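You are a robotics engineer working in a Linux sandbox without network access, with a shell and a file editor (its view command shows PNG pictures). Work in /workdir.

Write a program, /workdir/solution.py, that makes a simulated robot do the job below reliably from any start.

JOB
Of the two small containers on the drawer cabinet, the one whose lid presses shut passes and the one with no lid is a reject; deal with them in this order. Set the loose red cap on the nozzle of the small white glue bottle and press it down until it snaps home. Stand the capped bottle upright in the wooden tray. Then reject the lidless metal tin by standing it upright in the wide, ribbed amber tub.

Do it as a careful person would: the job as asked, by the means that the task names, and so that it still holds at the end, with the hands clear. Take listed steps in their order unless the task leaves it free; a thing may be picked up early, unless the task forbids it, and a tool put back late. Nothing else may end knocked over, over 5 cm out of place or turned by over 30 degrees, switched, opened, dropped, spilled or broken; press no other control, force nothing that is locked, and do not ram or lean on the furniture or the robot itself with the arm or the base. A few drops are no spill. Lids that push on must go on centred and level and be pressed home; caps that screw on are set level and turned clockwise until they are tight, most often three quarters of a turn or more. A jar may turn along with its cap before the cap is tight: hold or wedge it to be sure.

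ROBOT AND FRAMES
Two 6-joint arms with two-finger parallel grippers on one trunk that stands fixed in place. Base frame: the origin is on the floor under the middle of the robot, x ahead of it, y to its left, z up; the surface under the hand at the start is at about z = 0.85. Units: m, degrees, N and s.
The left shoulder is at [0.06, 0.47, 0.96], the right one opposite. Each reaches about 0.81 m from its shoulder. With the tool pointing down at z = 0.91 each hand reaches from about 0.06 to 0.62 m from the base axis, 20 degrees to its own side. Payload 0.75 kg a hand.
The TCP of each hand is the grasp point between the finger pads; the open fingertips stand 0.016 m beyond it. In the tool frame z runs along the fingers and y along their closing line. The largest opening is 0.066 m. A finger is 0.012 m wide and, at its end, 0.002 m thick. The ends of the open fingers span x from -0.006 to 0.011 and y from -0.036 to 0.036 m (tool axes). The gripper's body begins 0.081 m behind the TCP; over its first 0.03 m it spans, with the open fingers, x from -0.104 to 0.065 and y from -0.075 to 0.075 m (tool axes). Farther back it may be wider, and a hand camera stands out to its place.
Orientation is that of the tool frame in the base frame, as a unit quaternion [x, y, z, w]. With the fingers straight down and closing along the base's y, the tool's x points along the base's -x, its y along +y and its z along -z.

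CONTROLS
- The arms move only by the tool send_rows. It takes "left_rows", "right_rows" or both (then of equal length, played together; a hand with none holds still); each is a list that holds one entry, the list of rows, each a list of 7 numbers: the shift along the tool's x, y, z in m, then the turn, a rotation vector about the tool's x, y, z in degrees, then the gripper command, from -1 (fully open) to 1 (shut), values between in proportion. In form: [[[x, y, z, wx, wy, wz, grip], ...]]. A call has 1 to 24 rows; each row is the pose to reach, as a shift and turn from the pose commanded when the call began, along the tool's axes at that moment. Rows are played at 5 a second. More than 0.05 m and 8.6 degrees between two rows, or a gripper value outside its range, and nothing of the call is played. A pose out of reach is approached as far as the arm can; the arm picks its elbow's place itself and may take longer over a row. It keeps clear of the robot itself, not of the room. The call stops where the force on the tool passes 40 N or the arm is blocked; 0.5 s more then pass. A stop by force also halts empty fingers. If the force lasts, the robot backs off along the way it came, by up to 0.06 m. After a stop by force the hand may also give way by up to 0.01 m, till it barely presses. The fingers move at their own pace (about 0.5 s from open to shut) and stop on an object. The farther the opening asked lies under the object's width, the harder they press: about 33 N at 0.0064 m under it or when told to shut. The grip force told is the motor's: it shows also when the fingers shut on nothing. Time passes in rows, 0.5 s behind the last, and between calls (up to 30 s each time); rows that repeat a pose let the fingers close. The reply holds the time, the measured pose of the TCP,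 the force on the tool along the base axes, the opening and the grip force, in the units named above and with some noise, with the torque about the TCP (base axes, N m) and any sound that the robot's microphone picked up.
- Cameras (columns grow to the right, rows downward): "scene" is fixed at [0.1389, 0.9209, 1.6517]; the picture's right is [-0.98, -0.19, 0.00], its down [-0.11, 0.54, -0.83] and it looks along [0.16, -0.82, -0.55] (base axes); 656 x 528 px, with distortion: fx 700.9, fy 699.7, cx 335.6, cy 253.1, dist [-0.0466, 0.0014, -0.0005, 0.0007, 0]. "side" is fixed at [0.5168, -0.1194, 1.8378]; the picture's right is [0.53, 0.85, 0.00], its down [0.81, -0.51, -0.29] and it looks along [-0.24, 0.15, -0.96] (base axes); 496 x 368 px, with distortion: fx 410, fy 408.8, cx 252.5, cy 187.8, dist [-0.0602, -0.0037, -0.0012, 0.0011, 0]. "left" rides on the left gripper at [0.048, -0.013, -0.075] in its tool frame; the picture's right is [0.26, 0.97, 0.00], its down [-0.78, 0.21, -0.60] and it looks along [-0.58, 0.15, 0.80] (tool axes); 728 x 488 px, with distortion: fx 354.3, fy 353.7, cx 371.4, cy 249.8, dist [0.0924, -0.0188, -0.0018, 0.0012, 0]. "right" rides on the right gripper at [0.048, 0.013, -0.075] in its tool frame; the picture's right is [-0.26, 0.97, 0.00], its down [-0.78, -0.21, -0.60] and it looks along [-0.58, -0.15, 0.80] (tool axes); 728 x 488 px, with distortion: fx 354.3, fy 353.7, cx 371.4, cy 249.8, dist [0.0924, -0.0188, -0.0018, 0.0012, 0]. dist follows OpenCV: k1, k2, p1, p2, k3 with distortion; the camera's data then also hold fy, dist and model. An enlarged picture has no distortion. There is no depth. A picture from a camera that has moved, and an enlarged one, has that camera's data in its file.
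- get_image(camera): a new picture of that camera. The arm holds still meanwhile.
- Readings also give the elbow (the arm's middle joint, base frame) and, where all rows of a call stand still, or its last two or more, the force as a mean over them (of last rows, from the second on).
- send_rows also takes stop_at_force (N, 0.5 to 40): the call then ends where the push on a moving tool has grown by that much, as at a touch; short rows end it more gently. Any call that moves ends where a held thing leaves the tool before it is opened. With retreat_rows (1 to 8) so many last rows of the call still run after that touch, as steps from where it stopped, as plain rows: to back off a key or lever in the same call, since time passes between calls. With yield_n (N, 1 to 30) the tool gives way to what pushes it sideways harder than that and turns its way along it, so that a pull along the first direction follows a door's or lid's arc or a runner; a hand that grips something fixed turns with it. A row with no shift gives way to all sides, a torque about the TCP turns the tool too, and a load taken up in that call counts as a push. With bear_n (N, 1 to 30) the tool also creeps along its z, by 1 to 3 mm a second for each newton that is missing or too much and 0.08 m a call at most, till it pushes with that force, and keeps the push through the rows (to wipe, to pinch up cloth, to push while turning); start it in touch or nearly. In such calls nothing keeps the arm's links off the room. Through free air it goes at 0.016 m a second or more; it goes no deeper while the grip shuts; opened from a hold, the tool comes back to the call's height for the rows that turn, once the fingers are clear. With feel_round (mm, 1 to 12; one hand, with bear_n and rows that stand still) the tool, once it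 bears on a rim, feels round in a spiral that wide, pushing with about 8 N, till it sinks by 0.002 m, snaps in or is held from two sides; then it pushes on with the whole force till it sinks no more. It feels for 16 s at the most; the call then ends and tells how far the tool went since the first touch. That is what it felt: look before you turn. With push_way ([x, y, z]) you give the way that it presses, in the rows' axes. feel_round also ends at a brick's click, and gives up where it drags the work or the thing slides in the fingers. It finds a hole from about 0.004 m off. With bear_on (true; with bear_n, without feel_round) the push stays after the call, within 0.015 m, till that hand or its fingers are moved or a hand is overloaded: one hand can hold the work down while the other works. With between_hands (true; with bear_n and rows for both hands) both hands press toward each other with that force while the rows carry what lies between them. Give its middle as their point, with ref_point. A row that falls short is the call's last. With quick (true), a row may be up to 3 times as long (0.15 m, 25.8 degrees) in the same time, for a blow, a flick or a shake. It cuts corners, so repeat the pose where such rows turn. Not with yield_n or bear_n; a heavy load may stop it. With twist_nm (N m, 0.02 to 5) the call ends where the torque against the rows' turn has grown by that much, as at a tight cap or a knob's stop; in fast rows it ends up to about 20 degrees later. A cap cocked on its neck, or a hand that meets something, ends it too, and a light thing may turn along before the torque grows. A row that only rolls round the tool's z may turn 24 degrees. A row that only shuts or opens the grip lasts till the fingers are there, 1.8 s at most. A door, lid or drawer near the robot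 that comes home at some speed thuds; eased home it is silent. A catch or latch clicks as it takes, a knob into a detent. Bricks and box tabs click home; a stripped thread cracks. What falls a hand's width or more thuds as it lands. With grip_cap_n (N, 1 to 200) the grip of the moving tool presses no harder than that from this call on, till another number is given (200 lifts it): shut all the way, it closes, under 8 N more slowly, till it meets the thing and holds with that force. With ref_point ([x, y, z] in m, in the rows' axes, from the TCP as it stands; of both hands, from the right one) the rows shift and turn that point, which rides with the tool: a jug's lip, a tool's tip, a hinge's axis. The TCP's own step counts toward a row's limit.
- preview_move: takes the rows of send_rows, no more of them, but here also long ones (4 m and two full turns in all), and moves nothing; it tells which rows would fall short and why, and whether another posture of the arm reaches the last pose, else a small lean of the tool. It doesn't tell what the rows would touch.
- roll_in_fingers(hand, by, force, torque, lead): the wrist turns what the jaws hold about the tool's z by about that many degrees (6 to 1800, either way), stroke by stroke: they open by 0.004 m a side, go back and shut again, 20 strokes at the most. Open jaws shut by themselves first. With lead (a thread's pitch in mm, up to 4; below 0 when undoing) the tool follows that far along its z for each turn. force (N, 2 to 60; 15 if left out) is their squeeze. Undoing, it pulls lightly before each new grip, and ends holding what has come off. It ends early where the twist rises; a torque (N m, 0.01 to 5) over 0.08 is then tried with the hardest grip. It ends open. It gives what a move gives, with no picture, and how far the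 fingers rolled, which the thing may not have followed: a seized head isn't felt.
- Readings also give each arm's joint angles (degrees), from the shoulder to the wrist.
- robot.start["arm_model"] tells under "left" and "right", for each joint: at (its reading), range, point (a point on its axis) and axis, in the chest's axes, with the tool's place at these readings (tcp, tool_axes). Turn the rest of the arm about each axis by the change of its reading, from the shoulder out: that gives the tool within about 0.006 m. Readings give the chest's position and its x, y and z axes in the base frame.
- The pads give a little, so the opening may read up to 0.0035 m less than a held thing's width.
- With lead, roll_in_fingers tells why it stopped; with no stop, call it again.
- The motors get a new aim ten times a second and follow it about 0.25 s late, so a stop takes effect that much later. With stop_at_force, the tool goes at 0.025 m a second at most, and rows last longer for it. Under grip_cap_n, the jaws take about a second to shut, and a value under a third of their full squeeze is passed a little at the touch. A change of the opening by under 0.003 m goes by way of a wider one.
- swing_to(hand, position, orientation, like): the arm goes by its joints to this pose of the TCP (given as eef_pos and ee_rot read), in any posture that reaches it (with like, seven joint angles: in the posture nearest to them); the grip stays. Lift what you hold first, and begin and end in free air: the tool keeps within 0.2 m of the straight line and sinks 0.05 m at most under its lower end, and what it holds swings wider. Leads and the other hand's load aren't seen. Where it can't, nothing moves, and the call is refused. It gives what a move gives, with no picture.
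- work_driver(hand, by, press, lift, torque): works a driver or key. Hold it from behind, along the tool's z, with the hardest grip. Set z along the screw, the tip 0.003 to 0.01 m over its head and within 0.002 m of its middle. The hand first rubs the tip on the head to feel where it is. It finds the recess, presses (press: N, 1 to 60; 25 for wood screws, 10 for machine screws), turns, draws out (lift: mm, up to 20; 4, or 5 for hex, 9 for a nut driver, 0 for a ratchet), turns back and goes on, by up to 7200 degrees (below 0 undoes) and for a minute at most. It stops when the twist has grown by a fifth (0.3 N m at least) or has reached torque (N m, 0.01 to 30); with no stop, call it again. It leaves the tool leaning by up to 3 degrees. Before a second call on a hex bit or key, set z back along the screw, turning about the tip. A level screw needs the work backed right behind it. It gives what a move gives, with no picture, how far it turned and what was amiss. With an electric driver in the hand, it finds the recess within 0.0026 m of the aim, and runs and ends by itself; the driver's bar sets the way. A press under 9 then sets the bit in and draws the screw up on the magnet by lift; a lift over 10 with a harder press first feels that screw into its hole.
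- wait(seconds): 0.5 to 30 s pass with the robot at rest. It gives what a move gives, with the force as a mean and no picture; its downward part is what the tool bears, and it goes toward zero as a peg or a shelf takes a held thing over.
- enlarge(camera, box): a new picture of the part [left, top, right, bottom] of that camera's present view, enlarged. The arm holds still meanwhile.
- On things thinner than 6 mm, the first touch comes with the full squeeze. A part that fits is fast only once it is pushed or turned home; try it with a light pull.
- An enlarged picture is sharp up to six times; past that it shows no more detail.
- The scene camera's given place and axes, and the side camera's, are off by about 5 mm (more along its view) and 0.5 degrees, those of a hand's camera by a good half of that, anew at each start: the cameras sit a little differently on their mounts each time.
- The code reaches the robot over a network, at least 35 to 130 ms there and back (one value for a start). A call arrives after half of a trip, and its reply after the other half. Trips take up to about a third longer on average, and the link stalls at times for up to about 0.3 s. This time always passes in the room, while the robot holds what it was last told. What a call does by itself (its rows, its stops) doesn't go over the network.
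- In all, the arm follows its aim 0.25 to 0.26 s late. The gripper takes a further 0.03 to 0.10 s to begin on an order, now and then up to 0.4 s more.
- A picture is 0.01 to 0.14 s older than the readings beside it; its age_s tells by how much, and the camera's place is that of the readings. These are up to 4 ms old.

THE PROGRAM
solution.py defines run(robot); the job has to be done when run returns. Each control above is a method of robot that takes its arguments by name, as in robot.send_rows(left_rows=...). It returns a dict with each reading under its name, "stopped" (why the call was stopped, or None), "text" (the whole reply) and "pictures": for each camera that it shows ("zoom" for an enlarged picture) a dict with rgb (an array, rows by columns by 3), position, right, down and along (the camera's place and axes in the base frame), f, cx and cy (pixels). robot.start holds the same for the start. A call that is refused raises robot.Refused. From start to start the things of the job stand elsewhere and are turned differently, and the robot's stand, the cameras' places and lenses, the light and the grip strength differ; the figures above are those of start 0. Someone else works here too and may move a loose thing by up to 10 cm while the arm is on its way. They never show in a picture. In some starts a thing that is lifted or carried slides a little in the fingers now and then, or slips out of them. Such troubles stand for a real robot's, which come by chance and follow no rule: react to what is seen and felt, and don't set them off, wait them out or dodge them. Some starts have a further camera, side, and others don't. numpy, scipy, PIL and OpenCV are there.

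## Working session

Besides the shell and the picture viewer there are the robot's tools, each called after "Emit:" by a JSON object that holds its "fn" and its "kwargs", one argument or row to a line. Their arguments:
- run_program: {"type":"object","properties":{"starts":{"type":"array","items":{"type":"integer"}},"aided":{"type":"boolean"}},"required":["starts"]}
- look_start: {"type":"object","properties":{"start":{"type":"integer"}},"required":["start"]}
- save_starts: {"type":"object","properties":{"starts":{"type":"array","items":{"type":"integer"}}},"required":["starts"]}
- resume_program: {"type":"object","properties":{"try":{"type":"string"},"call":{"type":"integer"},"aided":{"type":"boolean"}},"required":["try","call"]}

Start 0 reads:
clock: 0.0
left_eef_pos: [0.2706, 0.1053, 1.1047]
left_ee_rot: [0.001, 1.0, 0.006, -0.003]
left_force: [0.6, -0.2, 0.7]
left_wrist_torque: [0.0, -0.01, 0.0]
left_gripper_width: 0.0661
left_finger_force: 0.0
left_joint angles: [60.0, 14.3, 0.0, 62.6, 0.0, 104.0, 59.9]
left_elbow: [0.1259, 0.3568, 1.2347]
right_eef_pos: [0.2647, -0.1177, 1.1054]
right_ee_rot: [0.0, 1.0, -0.004, -0.002]
right_force: [0.7, -0.2, -0.7]
right_wrist_torque: [-0.01, 0.03, 0.01]
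right_gripper_width: 0.0662
right_finger_force: 0.1
right_joint angles: [59.8, 11.0, 0.0, 67.0, 0.0, 102.5, 59.8]
right_elbow: [0.1191, -0.3699, 1.2417]
chest position: [-0.0001, -0.0001, 0.96]
chest axes: [[1.0, 0.0, 0.0], [0.0, 1.0, 0.0], [0.0, 0.0, 1.0]]
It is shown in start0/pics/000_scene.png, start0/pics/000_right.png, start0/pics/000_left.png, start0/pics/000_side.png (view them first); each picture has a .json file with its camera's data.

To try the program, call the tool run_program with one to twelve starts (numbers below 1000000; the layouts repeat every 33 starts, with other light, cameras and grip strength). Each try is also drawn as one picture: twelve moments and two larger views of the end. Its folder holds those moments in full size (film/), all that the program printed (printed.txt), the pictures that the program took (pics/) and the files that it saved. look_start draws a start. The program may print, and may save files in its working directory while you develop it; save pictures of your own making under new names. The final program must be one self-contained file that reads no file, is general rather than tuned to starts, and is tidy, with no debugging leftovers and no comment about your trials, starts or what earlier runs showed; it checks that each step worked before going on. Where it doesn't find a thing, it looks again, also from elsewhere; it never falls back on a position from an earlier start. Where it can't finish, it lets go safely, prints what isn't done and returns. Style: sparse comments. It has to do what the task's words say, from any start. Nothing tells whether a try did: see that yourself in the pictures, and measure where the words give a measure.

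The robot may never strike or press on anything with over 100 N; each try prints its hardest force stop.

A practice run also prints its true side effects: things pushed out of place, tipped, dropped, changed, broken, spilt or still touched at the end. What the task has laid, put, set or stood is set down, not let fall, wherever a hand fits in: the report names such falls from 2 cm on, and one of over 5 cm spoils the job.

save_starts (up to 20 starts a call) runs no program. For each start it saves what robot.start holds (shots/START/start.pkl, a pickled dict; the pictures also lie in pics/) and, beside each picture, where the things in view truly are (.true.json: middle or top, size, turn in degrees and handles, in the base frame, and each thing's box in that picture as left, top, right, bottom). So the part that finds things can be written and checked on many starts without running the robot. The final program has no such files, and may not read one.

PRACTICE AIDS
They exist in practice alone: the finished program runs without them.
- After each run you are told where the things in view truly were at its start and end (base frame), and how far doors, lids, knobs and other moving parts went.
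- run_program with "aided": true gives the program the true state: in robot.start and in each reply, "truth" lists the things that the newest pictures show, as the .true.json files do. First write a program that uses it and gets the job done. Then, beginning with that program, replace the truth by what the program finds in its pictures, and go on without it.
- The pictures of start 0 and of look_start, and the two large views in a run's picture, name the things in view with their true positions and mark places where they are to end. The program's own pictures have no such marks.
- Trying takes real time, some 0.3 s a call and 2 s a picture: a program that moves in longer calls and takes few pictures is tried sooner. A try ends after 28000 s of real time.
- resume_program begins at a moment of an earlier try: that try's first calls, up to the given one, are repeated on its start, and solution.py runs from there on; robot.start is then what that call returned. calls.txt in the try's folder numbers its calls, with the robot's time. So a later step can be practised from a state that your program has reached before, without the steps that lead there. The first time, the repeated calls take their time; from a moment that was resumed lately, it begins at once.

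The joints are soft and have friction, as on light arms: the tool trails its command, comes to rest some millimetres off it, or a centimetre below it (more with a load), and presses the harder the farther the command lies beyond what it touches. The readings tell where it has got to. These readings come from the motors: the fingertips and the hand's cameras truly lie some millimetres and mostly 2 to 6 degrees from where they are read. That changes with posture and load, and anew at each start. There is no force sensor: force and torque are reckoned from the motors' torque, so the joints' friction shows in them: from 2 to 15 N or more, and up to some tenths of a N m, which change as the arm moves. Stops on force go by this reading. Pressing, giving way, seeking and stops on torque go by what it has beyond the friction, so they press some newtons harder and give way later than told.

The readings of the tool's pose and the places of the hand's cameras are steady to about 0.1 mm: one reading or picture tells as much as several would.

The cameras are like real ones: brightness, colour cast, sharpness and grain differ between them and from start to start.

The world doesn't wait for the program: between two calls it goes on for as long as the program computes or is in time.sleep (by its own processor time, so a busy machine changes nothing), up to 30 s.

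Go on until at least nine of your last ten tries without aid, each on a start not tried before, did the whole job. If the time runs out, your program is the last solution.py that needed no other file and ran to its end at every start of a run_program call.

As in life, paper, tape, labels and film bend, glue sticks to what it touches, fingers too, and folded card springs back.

```bash
cd /workdir; ls -laR . | head -50; cat start0/pics/*.json; nproc; free -g; python3 -V; pip list 2>/dev/null
```

```text
.:
total 16
drwxr-xr-x  4 agent agent 4096 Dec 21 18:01 .
drwxr-xr-x 22 root  root  4096 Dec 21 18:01 ..
drwxr-xr-x  2 agent agent 4096 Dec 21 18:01 pics
drwxr-xr-x  3 agent agent 4096 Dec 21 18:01 start0

./pics:
total 8
drwxr-xr-x 2 agent agent 4096 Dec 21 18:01 .
drwxr-xr-x 4 agent agent 4096 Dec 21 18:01 ..

./start0:
total 12
drwxr-xr-x 3 agent agent 4096 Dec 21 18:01 .
drwxr-xr-x 4 agent agent 4096 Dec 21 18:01 ..
drwxr-xr-x 2 agent agent 4096 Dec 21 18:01 pics

./start0/pics:
total 1540
drwxr-xr-x 2 agent agent   4096 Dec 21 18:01 .
drwxr-xr-x 3 agent agent   4096 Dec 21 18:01 ..
-rw-r--r-- 1 agent agent    277 Jan  1  1970 000_left.json
-rw-r--r-- 1 agent agent 455525 Jan  1  1970 000_left.png
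-rw-r--r-- 1 agent agent    279 Jan  1  1970 000_right.json
-rw-r--r-- 1 agent agent 405947 Jan  1  1970 000_right.png
-rw-r--r-- 1 agent agent    278 Jan  1  1970 000_scene.json
-rw-r--r-- 1 agent agent 433744 Jan  1  1970 000_scene.png
-rw-r--r-- 1 agent agent    276 Jan  1  1970 000_side.json
-rw-r--r-- 1 agent agent 246892 Jan  1  1970 000_side.png
{"position": [0.2239, 0.0924, 1.1796], "right": [-0.2526, 0.9675, 0.0134], "down": [0.7808, 0.1956, 0.5933], "along": [0.5714, 0.1603, -0.8049], "f": 354.3, "cx": 371.4, "cy": 249.8, "fy": 353.7, "dist": [0.0924, -0.0188, -0.0018, 0.0012, 0], "model": "radial", "age_s": 0.031}{"position": [0.2157, -0.1048, 1.1811], "right": [0.2582, 0.9661, -0.0087], "down": [0.7777, -0.2025, 0.5951], "along": [0.5732, -0.1604, -0.8035], "f": 354.3, "cx": 371.4, "cy": 249.8, "fy": 353.7, "dist": [0.0924, -0.0188, -0.0018, 0.0012, 0], "model": "radial", "age_s": 0.02}{"position": [0.1389, 0.9209, 1.6517], "right": [-0.9813, -0.1926, 0.0], "down": [-0.1067, 0.5434, -0.8326], "along": [0.1604, -0.8171, -0.5538], "f": 700.9, "cx": 335.6, "cy": 253.1, "fy": 699.7, "dist": [-0.0466, 0.0014, -0.0005, 0.0007, 0], "model": "radial", "age_s": 0.081}{"position": [0.5168, -0.1194, 1.8378], "right": [0.5275, 0.8496, 0.0], "down": [0.814, -0.5054, -0.2863], "along": [-0.2432, 0.151, -0.9581], "f": 410.0, "cx": 252.5, "cy": 187.8, "fy": 408.8, "dist": [-0.0602, -0.0037, -0.0012, 0.0011, 0], "model": "radial", "age_s": 0.095}2
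               total        used        free      shared  buff/cache   available
Mem:               3           0           3           0           0           3
Swap:              0           0           0
Python 3.13.15
```

View /workdir/start0/pics/000_scene.png

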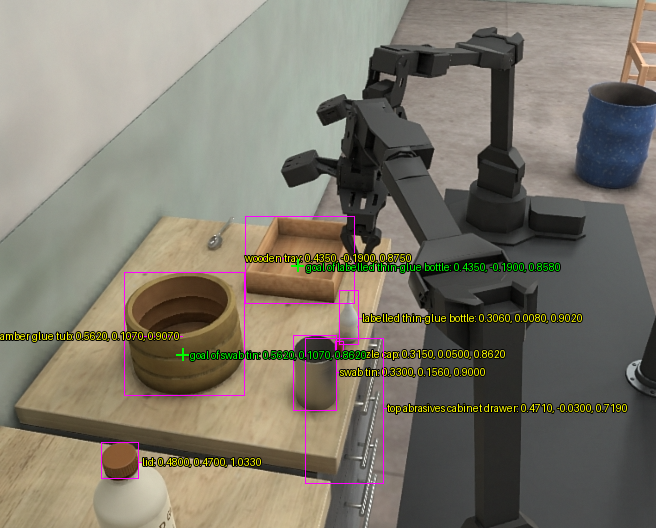

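View /workdir/start0/pics/000_right.png

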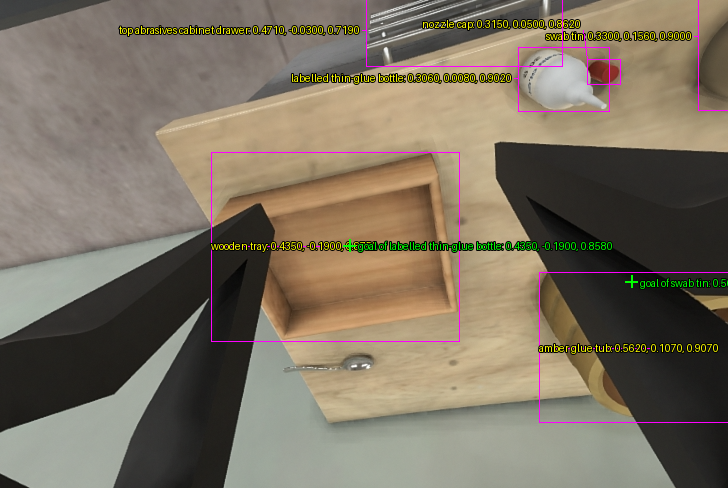

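View /workdir/start0/pics/000_left.png

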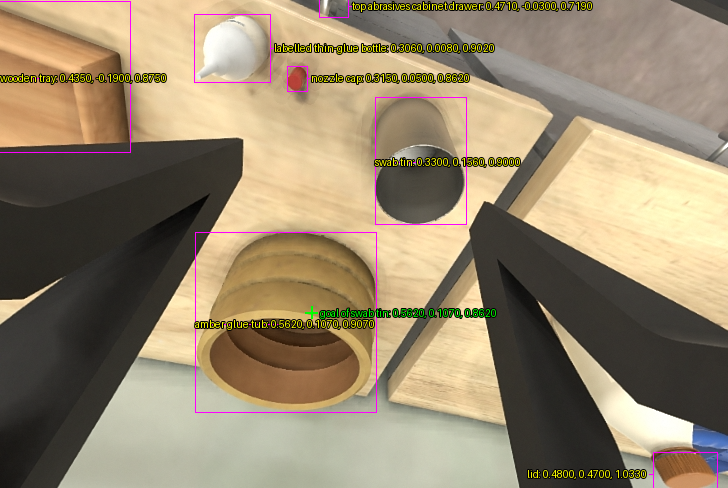

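View /workdir/start0/pics/000_side.png

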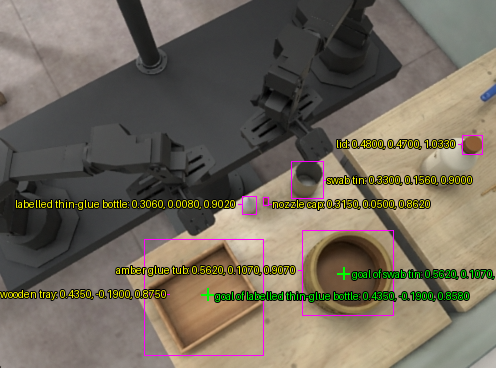

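Emit:
{"fn": "save_starts", "kwargs": {
  "starts": [0,1,2,3,4,5,6,7,8,9,10,11,12,13,14,15,16,17,18,19]
}}

```text
shots/0: start.pkl, pics/000_scene.true.json, pics/000_right.true.json, pics/000_left.true.json, pics/000_side.true.json
shots/1: start.pkl, pics/000_scene.true.json, pics/000_right.true.json, pics/000_left.true.json, pics/000_side.true.json
shots/2: start.pkl, pics/000_scene.true.json, pics/000_right.true.json, pics/000_left.true.json, pics/000_side.true.json
shots/3: start.pkl, pics/000_scene.true.json, pics/000_right.true.json, pics/000_left.true.json, pics/000_side.true.json
shots/4: start.pkl, pics/000_scene.true.json, pics/000_right.true.json, pics/000_left.true.json, pics/000_side.true.json
shots/5: start.pkl, pics/000_scene.true.json, pics/000_right.true.json, pics/000_left.true.json, pics/000_side.true.json
shots/6: start.pkl, pics/000_scene.true.json, pics/000_right.true.json, pics/000_left.true.json, pics/000_side.true.json
shots/7: start.pkl, pics/000_scene.true.json, pics/000_right.true.json, pics/000_left.true.json, pics/000_side.true.json
shots/8: start.pkl, pics/000_scene.true.json, pics/000_right.true.json, pics/000_left.true.json, pics/000_side.true.json
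shots/9: start.pkl, pics/000_scene.true.json, pics/000_right.true.json, pics/000_left.true.json, pics/000_side.true.json
shots/10: start.pkl, pics/000_scene.true.json, pics/000_right.true.json, pics/000_left.true.json, pics/000_side.true.json
shots/11: start.pkl, pics/000_scene.true.json, pics/000_right.true.json, pics/000_left.true.json, pics/000_side.true.json
shots/12: start.pkl, pics/000_scene.true.json, pics/000_right.true.json, pics/000_left.true.json, pics/000_side.true.json
shots/13: start.pkl, pics/000_scene.true.json, pics/000_right.true.json, pics/000_left.true.json, pics/000_side.true.json
shots/14: start.pkl, pics/000_scene.true.json, pics/000_right.true.json, pics/000_left.true.json, pics/000_side.true.json
shots/15: start.pkl, pics/000_scene.true.json, pics/000_right.true.json, pics/000_left.true.json, pics/000_side.true.json
shots/16: start.pkl, pics/000_scene.true.json, pics/000_right.true.json, pics/000_left.true.json, pics/000_side.true.json
shots/17: start.pkl, pics/000_scene.true.json, pics/000_right.true.json, pics/000_left.true.json, pics/000_side.true.json
shots/18: start.pkl, pics/000_scene.true.json, pics/000_right.true.json, pics/000_left.true.json, pics/000_side.true.json
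shots/19: start.pkl, pics/000_scene.true.json, pics/000_right.true.json, pics/000_left.true.json, pics/000_side.true.json
```

```bash
cd /workdir; ls -R shots | head -40; python3 -c "import numpy, scipy, cv2, PIL; print(numpy.__version__, scipy.__version__, cv2.__version__, PIL.__version__)"; python3 -c "import matplotlib"; which gcc g++ cc; df -h .
```

```text
shots:
0
1
10
11
12
13
14
15
16
17
18
19
2
3
4
5
6
7
8
9

shots/0:
pics
start.pkl

shots/0/pics:
000_left.json
000_left.png
000_left.true.json
000_right.json
000_right.png
000_right.true.json
000_scene.json
000_scene.png
000_scene.true.json
000_side.json
000_side.png
000_side.true.json

2.3.5 1.16.1 4.12.0 12.3.0
Filesystem      Size  Used Avail Use% Mounted on
/dev/vda        252G  1.5G   80G   2% /Traceback (most recent call last):
  File "<string>", line 1, in <module>
    import matplotlib
ModuleNotFoundError: No module named 'matplotlib'
which: no gcc in (/usr/local/sbin:/usr/local/bin:/usr/sbin:/usr/bin:/sbin:/bin)
which: no g++ in (/usr/local/sbin:/usr/local/bin:/usr/sbin:/usr/bin:/sbin:/bin)
which: no cc in (/usr/local/sbin:/usr/local/bin:/usr/sbin:/usr/bin:/sbin:/bin)
```

```bash
cd /workdir; cat shots/0/pics/000_scene.true.json; echo; cat shots/0/pics/000_left.true.json; echo; python3 -c "
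import pickle
d=pickle.load(open('shots/0/start.pkl','rb'))
for k,v in d.items():
    if k=='pictures':
        for c,p in v.items(): print(c,{a:(b.shape if hasattr(b,'shape') and b.ndim>1 else b) for a,b in p.items()})
    else: print(k,':',v)
"
```

```text
{"time_s": 0.0, "things": [{"name": "labelled thin-glue bottle", "centre": [0.306, 0.008, 0.902], "size": [0.033, 0.033, 0.104], "yaw": -41.0, "tilt": 0, "foot_top_z": [0.85, 0.954], "box": [339, 290, 358, 344]}, {"name": "wooden tray", "top": [0.435, -0.19, 0.858], "size": [0.19, 0.15], "yaw": 88.0}, {"name": "swab tin", "centre": [0.33, 0.156, 0.9], "size": [0.064, 0.064, 0.1], "yaw": 150.0, "tilt": 0, "foot_top_z": [0.85, 0.95], "box": [293, 335, 336, 410]}, {"name": "wax tub", "top": [0.562, 0.107, 0.862], "size": [0.12, 0.12], "yaw": 56.0}, {"name": "nozzle cap", "centre": [0.315, 0.05, 0.862], "size": [0.012, 0.012, 0.024], "yaw": 90.0, "tilt": 0, "foot_top_z": [0.85, 0.874], "box": [335, 341, 343, 356]}, {"name": "wooden tray", "centre": [0.435, -0.19, 0.875], "size": [0.21, 0.17, 0.05], "yaw": 90.0, "tilt": 0, "foot_top_z": [0.85, 0.9], "box": [245, 216, 354, 303]}, {"name": "amber glue tub", "centre": [0.562, 0.107, 0.907], "size": [0.184, 0.184, 0.115], "yaw": 56.0, "tilt": 0, "foot_top_z": [0.85, 0.965], "box": [124, 272, 244, 395]}, {"name": "lid", "centre": [0.48, 0.47, 1.033], "size": [0.038, 0.038, 0.016], "yaw": -100.0, "tilt": 0, "foot_top_z": [1.025, 1.041], "box": [101, 442, 138, 478]}, {"name": "top abrasives cabinet drawer", "centre": [0.471, -0.03, 0.719], "handles": [[0.267, -0.03, 0.736]], "moves": "slides", "axis": [-1.0, 0.0, 0.0], "now": 0.0, "shut_open": [0.0, 0.385], "box": [305, 338, 383, 483]}]}
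{"time_s": 0.0, "things": [{"name": "labelled thin-glue bottle", "centre": [0.306, 0.008, 0.902], "size": [0.033, 0.033, 0.104], "yaw": -41.0, "tilt": 0, "foot_top_z": [0.85, 0.954], "box": [194, 14, 270, 82]}, {"name": "wooden tray", "top": [0.435, -0.19, 0.858], "size": [0.19, 0.15], "yaw": 88.0}, {"name": "swab tin", "centre": [0.33, 0.156, 0.9], "size": [0.064, 0.064, 0.1], "yaw": 150.0, "tilt": 0, "foot_top_z": [0.85, 0.95], "box": [375, 97, 466, 224]}, {"name": "wax tub", "top": [0.562, 0.107, 0.862], "size": [0.12, 0.12], "yaw": 56.0}, {"name": "nozzle cap", "centre": [0.315, 0.05, 0.862], "size": [0.012, 0.012, 0.024], "yaw": 90.0, "tilt": 0, "foot_top_z": [0.85, 0.874], "box": [287, 66, 307, 91]}, {"name": "wooden tray", "centre": [0.435, -0.19, 0.875], "size": [0.21, 0.17, 0.05], "yaw": 90.0, "tilt": 0, "foot_top_z": [0.85, 0.9], "box": [-23, 1, 130, 152]}, {"name": "amber glue tub", "centre": [0.562, 0.107, 0.907], "size": [0.184, 0.184, 0.115], "yaw": 56.0, "tilt": 0, "foot_top_z": [0.85, 0.965], "box": [195, 232, 376, 412]}, {"name": "lid", "centre": [0.48, 0.47, 1.033], "size": [0.038, 0.038, 0.016], "yaw": -100.0, "tilt": 0, "foot_top_z": [1.025, 1.041], "box": [653, 452, 717, 491]}, {"name": "top abrasives cabinet drawer", "centre": [0.471, -0.03, 0.719], "handles": [[0.267, -0.03, 0.736]], "moves": "slides", "axis": [-1.0, 0.0, 0.0], "now": 0.0, "shut_open": [0.0, 0.385], "box": [319, -1, 348, 17]}]}
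stopped : None
text : clock: 0.0
left_eef_pos: [0.2706, 0.1053, 1.1047]
left_ee_rot: [0.001, 1.0, 0.006, -0.003]
left_force: [0.6, -0.2, 0.7]
left_wrist_torque: [0.0, -0.01, 0.0]
left_gripper_width: 0.0661
left_finger_force: 0.0
left_joint angles: [60.0, 14.3, 0.0, 62.6, 0.0, 104.0, 59.9]
left_elbow: [0.1259, 0.3568, 1.2347]
right_eef_pos: [0.2647, -0.1177, 1.1054]
right_ee_rot: [0.0, 1.0, -0.004, -0.002]
right_force: [0.7, -0.2, -0.7]
right_wrist_torque: [-0.01, 0.03, 0.01]
right_gripper_width: 0.0662
right_finger_force: 0.1
right_joint angles: [59.8, 11.0, 0.0, 67.0, 0.0, 102.5, 59.8]
right_elbow: [0.1191, -0.3699, 1.2417]
chest position: [-0.0001, -0.0001, 0.96]
chest axes: [[1.0, 0.0, 0.0], [0.0, 1.0, 0.0], [0.0, 0.0, 1.0]]
clock : 0.0
left_eef_pos : [0.2706, 0.1053, 1.1047]
left_ee_rot : [0.001, 1.0, 0.006, -0.003]
left_force : [0.6, -0.2, 0.7]
left_wrist_torque : [0.0, -0.01, 0.0]
left_gripper_width : 0.0661
left_finger_force : 0.0
left_joint angles : [60.0, 14.3, 0.0, 62.6, 0.0, 104.0, 59.9]
left_elbow : [0.1259, 0.3568, 1.2347]
right_eef_pos : [0.2647, -0.1177, 1.1054]
right_ee_rot : [0.0, 1.0, -0.004, -0.002]
right_force : [0.7, -0.2, -0.7]
right_wrist_torque : [-0.01, 0.03, 0.01]
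right_gripper_width : 0.0662
right_finger_force : 0.1
right_joint angles : [59.8, 11.0, 0.0, 67.0, 0.0, 102.5, 59.8]
right_elbow : [0.1191, -0.3699, 1.2417]
chest position : [-0.0001, -0.0001, 0.96]
chest axes : [[1.0, 0.0, 0.0], [0.0, 1.0, 0.0], [0.0, 0.0, 1.0]]
scene {'position': array([0.1389, 0.9209, 1.6517]), 'right': array([-0.9813, -0.1926,  0.    ]), 'down': array([-0.1067,  0.5434, -0.8326]), 'along': array([ 0.1604, -0.8171, -0.5538]), 'f': 700.9, 'cx': 335.6, 'cy': 253.1, 'fy': 699.7, 'dist': array([-0.0466,  0.0014, -0.0005,  0.0007,  0.    ]), 'model': 'radial', 'age_s': 0.081, 'rgb': (528, 656, 3)}
right {'position': array([ 0.2157, -0.1048,  1.1811]), 'right': array([ 0.2582,  0.9661, -0.0087]), 'down': array([ 0.7777, -0.2025,  0.5951]), 'along': array([ 0.5732, -0.1604, -0.8035]), 'f': 354.3, 'cx': 371.4, 'cy': 249.8, 'fy': 353.7, 'dist': array([ 0.0924, -0.0188, -0.0018,  0.0012,  0.    ]), 'model': 'radial', 'age_s': 0.02, 'rgb': (488, 728, 3)}
left {'position': array([0.2239, 0.0924, 1.1796]), 'right': array([-0.2526,  0.9675,  0.0134]), 'down': array([0.7808, 0.1956, 0.5933]), 'along': array([ 0.5714,  0.1603, -0.8049]), 'f': 354.3, 'cx': 371.4, 'cy': 249.8, 'fy': 353.7, 'dist': array([ 0.0924, -0.0188, -0.0018,  0.0012,  0.    ]), 'model': 'radial', 'age_s': 0.031, 'rgb': (488, 728, 3)}
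side {'position': array([ 0.5168, -0.1194,  1.8378]), 'right': array([0.5275, 0.8496, 0.    ]), 'down': array([ 0.814 , -0.5054, -0.2863]), 'along': array([-0.2432,  0.151 , -0.9581]), 'f': 410.0, 'cx': 252.5, 'cy': 187.8, 'fy': 408.8, 'dist': array([-0.0602, -0.0037, -0.0012,  0.0011,  0.    ]), 'model': 'radial', 'age_s': 0.095, 'rgb': (368, 496, 3)}
arm_model : {'left': {'at': [59.99, 14.26, 0.0, 62.59, 0.04, 103.95, 59.88], 'range': [[-175.0, 175.0], [-104.0, 70.0], [0.0, 0.0], [2.0, 178.0], [-175.0, 175.0], [-105.0, 126.0], [-175.0, 175.0]], 'point': [[0.06, 0.47, -0.048], [0.06, 0.47, 0.0], [0.06, 0.47, 0.0], [0.1258, 0.356, 0.2761], [0.2233, 0.1874, 0.3216], [0.272, 0.1031, 0.3443], [0.2712, 0.1043, 0.2396]], 'axis': [[0.0, 0.0, -1.0], [0.8659, 0.5002, 0.0], [0.0, 0.0, 0.0], [0.8659, 0.5002, 0.0], [-0.4871, 0.8432, -0.2275], [0.866, 0.5001, -0.0007], [0.0076, -0.0117, 0.9999]], 'slides': [False, False, False, False, False, False, False], 'tcp': [0.2705, 0.1054, 0.1446], 'tool_axes': [[-1.0, 0.0012, 0.0069], [0.0013, 0.9999, 0.0117], [-0.0068, 0.0117, -0.9999]]}, 'right': {'at': [59.83, 11.02, 0.0, 67.04, 0.0, 102.47, 59.78], 'range': [[-175.0, 175.0], [-104.0, 70.0], [0.0, 0.0], [2.0, 178.0], [-175.0, 175.0], [-105.0, 126.0], [-175.0, 175.0]], 'point': [[0.06, -0.47, -0.0481], [0.06, -0.47, 0.0], [0.06, -0.47, 0.0], [0.1182, -0.3699, 0.2831], [0.2165, -0.2007, 0.3245], [0.2657, -0.1161, 0.3452], [0.2652, -0.117, 0.2404]], 'axis': [[0.0, 0.0, 1.0], [-0.8646, 0.5025, 0.0], [0.0, 0.0, 0.0], [-0.8646, 0.5025, 0.0], [0.4916, 0.8459, 0.2069], [-0.8646, 0.5025, 0.0], [-0.0046, -0.008, -1.0]], 'slides': [False, False, False, False, False, False, False], 'tcp': [0.2648, -0.1177, 0.1454], 'tool_axes': [[-1.0, -0.0001, 0.0038], [-0.0001, 1.0, -0.008], [-0.0038, -0.008, -1.0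]]}}
```

Emit:
{"fn": "save_starts", "kwargs": {
  "starts": [20,21,22]
}}

```text
shots/20: start.pkl, pics/000_scene.true.json, pics/000_right.true.json, pics/000_left.true.json, pics/000_side.true.json
shots/21: start.pkl, pics/000_scene.true.json, pics/000_right.true.json, pics/000_left.true.json, pics/000_side.true.json
shots/22: start.pkl, pics/000_scene.true.json, pics/000_right.true.json, pics/000_left.true.json, pics/000_side.true.json
```

```bash
cd /workdir; mkdir -p dev v; cat > dev/common.py <<'E'
import json, pickle, glob, os, numpy as np, cv2
def start(s): return pickle.load(open(f'/workdir/shots/{s}/start.pkl','rb'))
def truth(s):
    T={}
    for f in glob.glob(f'/workdir/shots/{s}/pics/*.true.json'):
        for t in json.load(open(f))['things']:
            T[t['name']+('_top' if 'top' in t else '')]=t
    return T
def starts(): return sorted(int(os.path.basename(p)) for p in glob.glob('/workdir/shots/*'))
def sheet(ims,cols,name,w=None):
    if w: ims=[cv2.resize(i,(w,int(i.shape[0]*w/i.shape[1])),interpolation=cv2.INTER_AREA if w<i.shape[1] else cv2.INTER_CUBIC) for i in ims]
    H=max(i.shape[0] for i in ims); W=max(i.shape[1] for i in ims)
    rows=(len(ims)+cols-1)//cols
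    S=np.zeros((rows*H,cols*W,3),np.uint8)
    for k,i in enumerate(ims): S[k//cols*H:k//cols*H+i.shape[0],k%cols*W:k%cols*W+i.shape[1]]=i
    cv2.imwrite(name,S[...,::-1])
E
cd dev; python3 -c "
from common import *
for s in starts():
    T=truth(s); d=start(s)
    print('==',s,list(d['pictures']),d['left_eef_pos'],d['right_eef_pos'],d['chest position'],d['pictures']['scene']['position'],d['pictures']['scene']['rgb'].shape)
    for k,t in sorted(T.items()):
        if 'drawer' in k: continue
        print('   ',k,t.get('centre',t.get('top')),t.get('size'),t.get('yaw'),t.get('tilt'))
"
```

```text
== 0 ['scene', 'right', 'left', 'side'] [0.2706, 0.1053, 1.1047] [0.2647, -0.1177, 1.1054] [-0.0001, -0.0001, 0.96] [0.1389 0.9209 1.6517] (528, 656, 3)
    amber glue tub [0.562, 0.107, 0.907] [0.184, 0.184, 0.115] 56.0 0
    labelled thin-glue bottle [0.306, 0.008, 0.902] [0.033, 0.033, 0.104] -41.0 0
    lid [0.48, 0.47, 1.033] [0.038, 0.038, 0.016] -100.0 0
    nozzle cap [0.315, 0.05, 0.862] [0.012, 0.012, 0.024] 90.0 0
    swab tin [0.33, 0.156, 0.9] [0.064, 0.064, 0.1] 150.0 0
    wax tub_top [0.562, 0.107, 0.862] [0.12, 0.12] 56.0 None
    wooden tray [0.435, -0.19, 0.875] [0.21, 0.17, 0.05] 90.0 0
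    wooden tray_top [0.435, -0.19, 0.858] [0.19, 0.15] 88.0 None
== 1 ['scene', 'right', 'left', 'side'] [0.2663, 0.1153, 1.1051] [0.2752, -0.0919, 1.1048] [0.0001, 0.0, 0.9601] [0.4448 0.7778 1.9138] (528, 656, 3)
    amber glue tub [0.652, 0.137, 0.907] [0.184, 0.184, 0.115] -167.0 0
    labelled thin-glue bottle [0.346, 0.005, 0.902] [0.033, 0.033, 0.104] 37.0 0
    lid [0.48, 0.47, 1.033] [0.038, 0.038, 0.016] -100.0 0
    nozzle cap [0.414, 0.05, 0.862] [0.012, 0.012, 0.024] 90.0 0
    swab tin [0.413, 0.187, 0.9] [0.064, 0.064, 0.1] -149.0 0
    wax tub_top [0.652, 0.137, 0.862] [0.12, 0.12] -167.0 None
    wood-glue bottle [0.48, 0.47, 0.944] [0.084, 0.084, 0.188] -100.0 0
    wooden tray [0.534, -0.19, 0.875] [0.21, 0.17, 0.05] 90.0 0
    wooden tray_top [0.534, -0.19, 0.858] [0.19, 0.15] 88.0 None
== 2 ['scene', 'right', 'left', 'side'] [0.28, 0.0771, 1.1049] [0.2917, -0.2006, 1.1059] [-0.0, -0.0, 0.9599] [0.5177 0.3401 1.6977] (528, 656, 3)
    amber glue tub [0.506, 0.078, 0.907] [0.184, 0.184, 0.115] 88.0 0
    labelled thin-glue bottle [0.463, -0.1, 0.902] [0.033, 0.033, 0.104] 21.0 0
    lid [0.48, 0.42, 1.033] [0.038, 0.038, 0.016] -100.0 0
    nozzle cap [0.294, 0.0, 0.862] [0.012, 0.012, 0.024] 90.0 0
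    swab tin [0.346, 0.097, 0.9] [0.064, 0.064, 0.1] 68.0 0
    teaspoon [0.614, -0.33, 0.857] [0.14, 0.029, 0.014] 90.0 0
    wax tub_top [0.506, 0.078, 0.862] [0.12, 0.12] 88.0 None
    wood-glue bottle [0.48, 0.42, 0.944] [0.084, 0.084, 0.188] -100.0 0
    wooden tray [0.414, -0.24, 0.875] [0.21, 0.17, 0.05] 90.0 0
    wooden tray_top [0.414, -0.24, 0.858] [0.19, 0.15] 88.0 None
== 3 ['scene', 'right', 'left', 'side'] [0.3095, 0.1729, 1.1049] [0.2776, -0.0837, 1.1049] [-0.0001, -0.0001, 0.9601] [0.4183 0.5205 1.6338] (528, 656, 3)
    amber glue tub [0.538, 0.137, 0.907] [0.184, 0.184, 0.115] 155.0 0
    labelled thin-glue bottle [0.465, -0.032, 0.902] [0.033, 0.033, 0.104] 42.0 0
    lid [0.48, 0.47, 1.033] [0.038, 0.038, 0.016] -100.0 0
    nozzle cap [0.307, 0.05, 0.862] [0.012, 0.012, 0.024] 90.0 0
    swab tin [0.312, 0.154, 0.9] [0.064, 0.064, 0.1] 20.0 0
    wax tub_top [0.538, 0.137, 0.862] [0.12, 0.12] 155.0 None
    wood-glue bottle [0.48, 0.47, 0.944] [0.084, 0.084, 0.188] -100.0 0
    wooden tray [0.427, -0.19, 0.875] [0.21, 0.17, 0.05] 90.0 0
    wooden tray_top [0.427, -0.19, 0.858] [0.19, 0.15] 88.0 None
== 4 ['scene', 'right', 'left', 'side'] [0.2748, 0.0936, 1.1047] [0.3112, -0.1693, 1.1323] [0.0, -0.0, 0.9599] [0.1024 0.809  1.7461] (528, 656, 3)
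    amber glue tub [0.55, 0.05, 0.907] [0.184, 0.184, 0.115] 91.0 0
    labelled thin-glue bottle [0.362, -0.048, 0.902] [0.033, 0.033, 0.104] -74.0 0
    lid [0.48, 0.37, 1.033] [0.038, 0.038, 0.016] -100.0 0
    nozzle cap [0.424, -0.05, 0.862] [0.012, 0.012, 0.024] 90.0 0
    swab tin [0.316, 0.073, 0.9] [0.064, 0.064, 0.1] -92.0 0
    wax tub_top [0.55, 0.05, 0.862] [0.12, 0.12] 91.0 None
    wood-glue bottle [0.48, 0.37, 0.944] [0.084, 0.084, 0.188] -100.0 0
    wooden tray [0.544, -0.29, 0.875] [0.21, 0.17, 0.05] 90.0 0
    wooden tray_top [0.544, -0.29, 0.858] [0.19, 0.15] 88.0 None
== 5 ['scene', 'right', 'left', 'side'] [0.283, 0.0663, 1.1043] [0.2629, -0.123, 1.105] [0.0001, -0.0001, 0.96] [ 0.6324 -0.5157  1.6785] (528, 656, 3)
    amber glue tub [0.513, 0.044, 0.907] [0.184, 0.184, 0.115] -175.0 0
    labelled thin-glue bottle [0.495, -0.096, 0.902] [0.033, 0.033, 0.104] -3.0 0
    lid [0.48, 0.42, 1.033] [0.038, 0.038, 0.016] -100.0 0
    nozzle cap [0.319, 0.0, 0.862] [0.012, 0.012, 0.024] 90.0 0
    swab tin [0.311, 0.109, 0.9] [0.064, 0.064, 0.1] -139.0 0
    wax tub_top [0.513, 0.044, 0.862] [0.12, 0.12] -175.0 None
    wood-glue bottle [0.48, 0.42, 0.944] [0.084, 0.084, 0.188] -100.0 0
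    wooden tray [0.439, -0.24, 0.875] [0.21, 0.17, 0.05] 90.0 0
    wooden tray_top [0.439, -0.24, 0.858] [0.19, 0.15] 88.0 None
== 6 ['scene', 'right', 'left', 'side'] [0.2976, 0.1925, 1.1395] [0.2788, -0.0828, 1.1038] [-0.0, -0.0, 0.9602] [0.6345 0.6075 1.5709] (528, 656, 3)
    amber glue tub [0.623, 0.109, 0.907] [0.184, 0.184, 0.115] 96.0 0
    labelled thin-glue bottle [0.46, 0.107, 0.902] [0.033, 0.033, 0.104] -11.0 0
    lid [0.53, 0.47, 1.033] [0.038, 0.038, 0.016] -100.0 0
    nozzle cap [0.41, 0.121, 0.862] [0.012, 0.012, 0.024] 90.0 0
    swab tin [0.408, 0.227, 0.9] [0.064, 0.064, 0.1] 104.0 0
    wax tub_top [0.623, 0.109, 0.862] [0.12, 0.12] 96.0 None
    wood-glue bottle [0.53, 0.47, 0.944] [0.084, 0.084, 0.188] -100.0 0
    wooden tray [0.53, -0.119, 0.875] [0.21, 0.17, 0.05] 90.0 0
    wooden tray_top [0.53, -0.119, 0.858] [0.19, 0.15] 88.0 None
== 7 ['scene', 'right', 'left', 'side'] [0.2732, 0.0961, 1.1048] [0.3059, -0.7401, 1.0944] [-0.0001, -0.0, 0.9602] [ 0.1011 -0.7815  1.7887] (528, 656, 3)
    labelled thin-glue bottle [0.487, -0.097, 0.902] [0.033, 0.033, 0.104] 87.0 0
    lid [0.48, 0.42, 1.033] [0.038, 0.038, 0.016] -100.0 0
    nozzle cap [0.415, 0.0, 0.862] [0.012, 0.012, 0.024] 90.0 0
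    swab tin [0.445, 0.098, 0.9] [0.064, 0.064, 0.1] 129.0 0
    wax tub_top [0.673, 0.077, 0.862] [0.12, 0.12] -131.0 None
    wood-glue bottle [0.48, 0.42, 0.944] [0.084, 0.084, 0.188] -100.0 0
    wooden tray_top [0.535, -0.24, 0.858] [0.19, 0.15] 88.0 None
== 8 ['scene', 'right', 'left', 'side'] [0.2894, 0.0306, 1.1032] [0.2766, -0.2216, 1.1594] [-0.0, 0.0, 0.9602] [ 0.5559 -0.7     1.5537] (528, 656, 3)
    amber glue tub [0.508, 0.064, 0.907] [0.184, 0.184, 0.115] -16.0 0
    labelled thin-glue bottle [0.306, -0.184, 0.902] [0.033, 0.033, 0.104] -31.0 0
    lid [0.48, 0.42, 1.033] [0.038, 0.038, 0.016] -100.0 0
    nozzle cap [0.326, 0.0, 0.862] [0.012, 0.012, 0.024] 90.0 0
    swab tin [0.313, 0.083, 0.9] [0.064, 0.064, 0.1] 85.0 0
    wax tub_top [0.508, 0.064, 0.862] [0.12, 0.12] -16.0 None
    wooden tray [0.446, -0.24, 0.875] [0.21, 0.17, 0.05] 90.0 0
    wooden tray_top [0.446, -0.24, 0.858] [0.19, 0.15] 88.0 None
== 9 ['scene', 'right', 'left', 'side'] [0.3049, 0.1807, 1.106] [0.2728, -0.0993, 1.1384] [-0.0, -0.0, 0.9599] [ 0.1147 -0.6927  1.5045] (528, 656, 3)
    amber glue tub [0.538, 0.13, 0.907] [0.184, 0.184, 0.115] -5.0 0
    labelled thin-glue bottle [0.392, 0.11, 0.902] [0.033, 0.033, 0.104] 14.0 0
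    lid [0.48, 0.42, 1.033] [0.038, 0.038, 0.016] -100.0 0
    nozzle cap [0.36, 0.039, 0.862] [0.012, 0.012, 0.024] 90.0 0
    swab tin [0.314, 0.151, 0.9] [0.064, 0.064, 0.1] 11.0 0
    wax tub_top [0.538, 0.13, 0.862] [0.12, 0.12] -5.0 None
    wood-glue bottle [0.48, 0.42, 0.944] [0.084, 0.084, 0.188] -100.0 0
    wooden tray [0.48, -0.201, 0.875] [0.21, 0.17, 0.05] 90.0 0
    wooden tray_top [0.48, -0.201, 0.858] [0.19, 0.15] 88.0 None
== 10 ['scene', 'right', 'left', 'side'] [0.2716, 0.1016, 1.1059] [0.2662, -0.1148, 1.1338] [0.0001, -0.0001, 0.9601] [0.5525 0.4841 1.6298] (528, 656, 3)
    amber glue tub [0.583, 0.066, 0.907] [0.184, 0.184, 0.115] 15.0 0
    labelled thin-glue bottle [0.367, -0.056, 0.902] [0.033, 0.033, 0.104] -69.0 0
    lid [0.53, 0.37, 1.033] [0.038, 0.038, 0.016] -100.0 0
    nozzle cap [0.41, -0.011, 0.862] [0.012, 0.012, 0.024] 90.0 0
    swab tin [0.403, 0.12, 0.9] [0.064, 0.064, 0.1] 95.0 0
    wax tub_top [0.583, 0.066, 0.862] [0.12, 0.12] 15.0 None
    wood-glue bottle [0.53, 0.37, 0.944] [0.084, 0.084, 0.188] -100.0 0
    wooden tray [0.53, -0.251, 0.875] [0.21, 0.17, 0.05] 90.0 0
    wooden tray_top [0.53, -0.251, 0.858] [0.19, 0.15] 88.0 None
== 11 ['scene', 'right', 'left', 'side'] [0.2674, 0.1131, 1.1048] [0.2743, -0.093, 1.1049] [-0.0, -0.0001, 0.9601] [ 0.574  -0.7433  1.4524] (528, 656, 3)
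    amber glue tub [0.603, 0.011, 0.907] [0.184, 0.184, 0.115] 98.0 0
    labelled thin-glue bottle [0.438, 0.088, 0.902] [0.033, 0.033, 0.104] 109.0 0
    lid [0.48, 0.37, 1.033] [0.038, 0.038, 0.016] -100.0 0
    nozzle cap [0.36, 0.022, 0.862] [0.012, 0.012, 0.024] 90.0 0
    swab tin [0.357, 0.118, 0.9] [0.064, 0.064, 0.1] 142.0 0
    wax tub_top [0.603, 0.011, 0.862] [0.12, 0.12] 98.0 None
    wood-glue bottle [0.48, 0.37, 0.944] [0.084, 0.084, 0.188] -100.0 0
    wooden tray [0.48, -0.218, 0.875] [0.21, 0.17, 0.05] 90.0 0
    wooden tray_top [0.48, -0.218, 0.858] [0.19, 0.15] 88.0 None
== 12 ['scene', 'right', 'left', 'side'] [0.2804, 0.0768, 1.1041] [0.262, -0.124, 1.1053] [-0.0001, 0.0, 0.9599] [ 0.6571 -0.5196  1.7248] (528, 656, 3)
    amber glue tub [0.545, 0.007, 0.907] [0.184, 0.184, 0.115] 179.0 0
    labelled thin-glue bottle [0.324, -0.072, 0.902] [0.033, 0.033, 0.104] -36.0 0
    lid [0.48, 0.42, 1.033] [0.038, 0.038, 0.016] -100.0 0
    nozzle cap [0.404, 0.0, 0.862] [0.012, 0.012, 0.024] 90.0 0
    swab tin [0.303, 0.131, 0.9] [0.064, 0.064, 0.1] 15.0 0
    wax tub_top [0.545, 0.007, 0.862] [0.12, 0.12] 179.0 None
    wood-glue bottle [0.48, 0.42, 0.944] [0.084, 0.084, 0.188] -100.0 0
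    wooden tray [0.524, -0.24, 0.875] [0.21, 0.17, 0.05] 90.0 0
    wooden tray_top [0.524, -0.24, 0.858] [0.19, 0.15] 88.0 None
== 13 ['scene', 'right', 'left', 'side'] [0.3094, 0.1733, 1.106] [0.2718, -0.1011, 1.1045] [0.0001, -0.0, 0.9599] [ 0.287  -0.6765  1.6081] (528, 656, 3)
    amber glue tub [0.517, 0.088, 0.907] [0.184, 0.184, 0.115] -129.0 0
    labelled thin-glue bottle [0.31, 0.054, 0.902] [0.033, 0.033, 0.104] 38.0 0
    lid [0.48, 0.42, 1.033] [0.038, 0.038, 0.016] -100.0 0
    nozzle cap [0.36, 0.039, 0.862] [0.012, 0.012, 0.024] 90.0 0
    swab tin [0.317, 0.141, 0.9] [0.064, 0.064, 0.1] -1.0 0
    wax tub_top [0.517, 0.088, 0.862] [0.12, 0.12] -129.0 None
    wood-glue bottle [0.48, 0.42, 0.944] [0.084, 0.084, 0.188] -100.0 0
    wooden tray [0.48, -0.201, 0.875] [0.21, 0.17, 0.05] 90.0 0
    wooden tray_top [0.48, -0.201, 0.858] [0.19, 0.15] 88.0 None
== 14 ['scene', 'right', 'left', 'side'] [0.2897, 0.2041, 1.1057] [0.2758, -0.0899, 1.105] [0.0002, -0.0001, 0.9598] [ 0.6632 -0.6204  1.5159] (528, 656, 3)
    amber glue tub [0.56, 0.191, 0.907] [0.184, 0.184, 0.115] -92.0 0
    labelled thin-glue bottle [0.577, 0.04, 0.902] [0.033, 0.033, 0.104] -136.0 0
    lid [0.53, 0.47, 1.033] [0.038, 0.038, 0.016] -100.0 0
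    nozzle cap [0.41, 0.103, 0.862] [0.012, 0.012, 0.024] 90.0 0
    swab tin [0.377, 0.207, 0.9] [0.064, 0.064, 0.1] -50.0 0
    wax tub_top [0.56, 0.191, 0.862] [0.12, 0.12] -92.0 None
    wood-glue bottle [0.53, 0.47, 0.944] [0.084, 0.084, 0.188] -100.0 0
    wooden tray [0.53, -0.137, 0.875] [0.21, 0.17, 0.05] 90.0 0
    wooden tray_top [0.53, -0.137, 0.858] [0.19, 0.15] 88.0 None
== 15 ['scene', 'right', 'left', 'side'] [0.2832, 0.0626, 1.1042] [0.262, -0.1237, 1.1051] [-0.0, 0.0003, 0.9599] [0.5768 0.3515 1.7064] (528, 656, 3)
    amber glue tub [0.547, 0.061, 0.907] [0.184, 0.184, 0.115] -65.0 0
    labelled thin-glue bottle [0.37, -0.089, 0.902] [0.033, 0.033, 0.104] 34.0 0
    lid [0.48, 0.42, 1.033] [0.038, 0.038, 0.016] -100.0 0
    nozzle cap [0.297, 0.0, 0.862] [0.012, 0.012, 0.024] 90.0 0
    swab tin [0.305, 0.155, 0.9] [0.064, 0.064, 0.1] -109.0 0
    wax tub_top [0.547, 0.061, 0.862] [0.12, 0.12] -65.0 None
    wood-glue bottle [0.48, 0.42, 0.944] [0.084, 0.084, 0.188] -100.0 0
    wooden tray [0.417, -0.24, 0.875] [0.21, 0.17, 0.05] 90.0 0
    wooden tray_top [0.417, -0.24, 0.858] [0.19, 0.15] 88.0 None
== 16 ['scene', 'right', 'left', 'side'] [0.2633, 0.1231, 1.1051] [0.2645, -0.1193, 1.1058] [-0.0001, 0.0001, 0.96] [ 0.4526 -0.62    1.6392] (528, 656, 3)
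    labelled thin-glue bottle [0.422, -0.07, 0.902] [0.033, 0.033, 0.104] 24.0 0
    lid [0.53, 0.47, 1.033] [0.038, 0.038, 0.016] -100.0 0
    nozzle cap [0.472, 0.05, 0.862] [0.012, 0.012, 0.024] 90.0 0
    swab tin [0.4, 0.172, 0.9] [0.064, 0.064, 0.1] 4.0 0
    wax tub_top [0.668, 0.154, 0.862] [0.12, 0.12] 141.0 None
    wooden tray [0.592, -0.19, 0.875] [0.21, 0.17, 0.05] 90.0 0
    wooden tray_top [0.592, -0.19, 0.858] [0.19, 0.15] 88.0 None
== 17 ['scene', 'right', 'left', 'side'] [0.2675, 0.1125, 1.1057] [0.2669, -0.114, 1.1057] [0.0001, -0.0001, 0.96] [ 0.4059 -0.7475  1.512 ] (528, 656, 3)
    amber glue tub [0.644, 0.035, 0.907] [0.184, 0.184, 0.115] 140.0 0
    labelled thin-glue bottle [0.446, -0.074, 0.902] [0.033, 0.033, 0.104] -108.0 0
    lid [0.48, 0.42, 1.033] [0.038, 0.038, 0.016] -100.0 0
    nozzle cap [0.412, 0.0, 0.862] [0.012, 0.012, 0.024] 90.0 0
    swab tin [0.439, 0.117, 0.9] [0.064, 0.064, 0.1] -141.0 0
    wax tub_top [0.644, 0.035, 0.862] [0.12, 0.12] 140.0 None
    wood-glue bottle [0.48, 0.42, 0.944] [0.084, 0.084, 0.188] -100.0 0
    wooden tray [0.532, -0.24, 0.875] [0.21, 0.17, 0.05] 90.0 0
    wooden tray_top [0.532, -0.24, 0.858] [0.19, 0.15] 88.0 None
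== 18 ['scene', 'right', 'left', 'side'] [0.275, 0.0942, 1.1054] [0.3053, -0.1802, 1.106] [-0.0001, -0.0001, 0.96] [0.5804 0.4106 1.6835] (528, 656, 3)
    amber glue tub [0.65, 0.069, 0.907] [0.184, 0.184, 0.115] -77.0 0
    labelled thin-glue bottle [0.432, -0.124, 0.902] [0.033, 0.033, 0.104] 8.0 0
    lid [0.48, 0.37, 1.033] [0.038, 0.038, 0.016] -100.0 0
    nozzle cap [0.44, -0.05, 0.862] [0.012, 0.012, 0.024] 90.0 0
    swab tin [0.407, 0.113, 0.9] [0.064, 0.064, 0.1] -125.0 0
    wax tub_top [0.65, 0.069, 0.862] [0.12, 0.12] -77.0 None
    wood-glue bottle [0.48, 0.37, 0.944] [0.084, 0.084, 0.188] -100.0 0
    wooden tray [0.56, -0.29, 0.875] [0.21, 0.17, 0.05] 90.0 0
    wooden tray_top [0.56, -0.29, 0.858] [0.19, 0.15] 88.0 None
== 19 ['scene', 'right', 'left', 'side'] [0.2562, 0.1362, 1.1445] [0.2796, -0.0774, 1.1047] [-0.0001, 0.0001, 0.9601] [ 0.207  -0.659   1.5565] (528, 656, 3)
    labelled thin-glue bottle [0.365, -0.028, 0.902] [0.033, 0.033, 0.104] -53.0 0
    lid [0.48, 0.47, 1.033] [0.038, 0.038, 0.016] -100.0 0
    nozzle cap [0.426, 0.05, 0.862] [0.012, 0.012, 0.024] 90.0 0
    swab tin [0.373, 0.195, 0.9] [0.064, 0.064, 0.1] -36.0 0
    wax tub_top [0.64, 0.16, 0.862] [0.12, 0.12] -164.0 None
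    wooden tray [0.546, -0.19, 0.875] [0.21, 0.17, 0.05] 90.0 0
    wooden tray_top [0.546, -0.19, 0.858] [0.19, 0.15] 88.0 None
== 20 ['scene', 'right', 'left', 'side'] [0.2671, 0.1141, 1.1056] [0.2612, -0.1257, 1.1367] [-0.0, -0.0001, 0.96] [0.6574 0.5738 1.4457] (528, 656, 3)
    amber glue tub [0.563, 0.095, 0.907] [0.184, 0.184, 0.115] -161.0 0
    labelled thin-glue bottle [0.495, -0.078, 0.902] [0.033, 0.033, 0.104] -136.0 0
    lid [0.48, 0.42, 1.033] [0.038, 0.038, 0.016] -100.0 0
    nozzle cap [0.311, 0.0, 0.862] [0.012, 0.012, 0.024] 90.0 0
    swab tin [0.369, 0.162, 0.9] [0.064, 0.064, 0.1] -174.0 0
    wax tub_top [0.563, 0.095, 0.862] [0.12, 0.12] -161.0 None
    wood-glue bottle [0.48, 0.42, 0.944] [0.084, 0.084, 0.188] -100.0 0
    wooden tray [0.431, -0.24, 0.875] [0.21, 0.17, 0.05] 90.0 0
    wooden tray_top [0.431, -0.24, 0.858] [0.19, 0.15] 88.0 None
== 21 ['scene', 'right', 'left', 'side'] [0.2788, 0.0807, 1.1041] [0.3034, -0.1834, 1.142] [-0.0001, -0.0, 0.96] [0.3518 1.143  1.9962] (528, 656, 3)
    amber glue tub [0.478, 0.065, 0.907] [0.184, 0.184, 0.115] -68.0 0
    labelled thin-glue bottle [0.446, -0.116, 0.902] [0.033, 0.033, 0.104] -72.0 0
    lid [0.48, 0.37, 1.033] [0.038, 0.038, 0.016] -100.0 0
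    nozzle cap [0.297, -0.05, 0.862] [0.012, 0.012, 0.024] 90.0 0
    swab tin [0.302, 0.091, 0.9] [0.064, 0.064, 0.1] 176.0 0
    wax tub_top [0.478, 0.065, 0.862] [0.12, 0.12] -68.0 None
    wood-glue bottle [0.48, 0.37, 0.944] [0.084, 0.084, 0.188] -100.0 0
    wooden tray [0.417, -0.29, 0.875] [0.21, 0.17, 0.05] 90.0 0
    wooden tray_top [0.417, -0.29, 0.858] [0.19, 0.15] 88.0 None
== 22 ['scene', 'right', 'left', 'side'] [0.2876, 0.0392, 1.1037] [0.3552, -0.273, 1.106] [-0.0002, 0.0001, 0.96] [0.6083 0.3391 1.7045] (528, 656, 3)
    amber glue tub [0.565, -0.022, 0.907] [0.184, 0.184, 0.115] -96.0 0
    labelled thin-glue bottle [0.365, -0.181, 0.902] [0.033, 0.033, 0.104] -105.0 0
    lid [0.48, 0.32, 1.033] [0.038, 0.038, 0.016] -100.0 0
    nozzle cap [0.404, -0.1, 0.862] [0.012, 0.012, 0.024] 90.0 0
    swab tin [0.348, 0.081, 0.9] [0.064, 0.064, 0.1] 92.0 0
    wax tub_top [0.565, -0.022, 0.862] [0.12, 0.12] -96.0 None
    wood-glue bottle [0.48, 0.32, 0.944] [0.084, 0.084, 0.188] -100.0 0
    wooden tray [0.524, -0.34, 0.875] [0.21, 0.17, 0.05] 90.0 0
    wooden tray_top [0.524, -0.34, 0.858] [0.19, 0.15] 88.0 None
```

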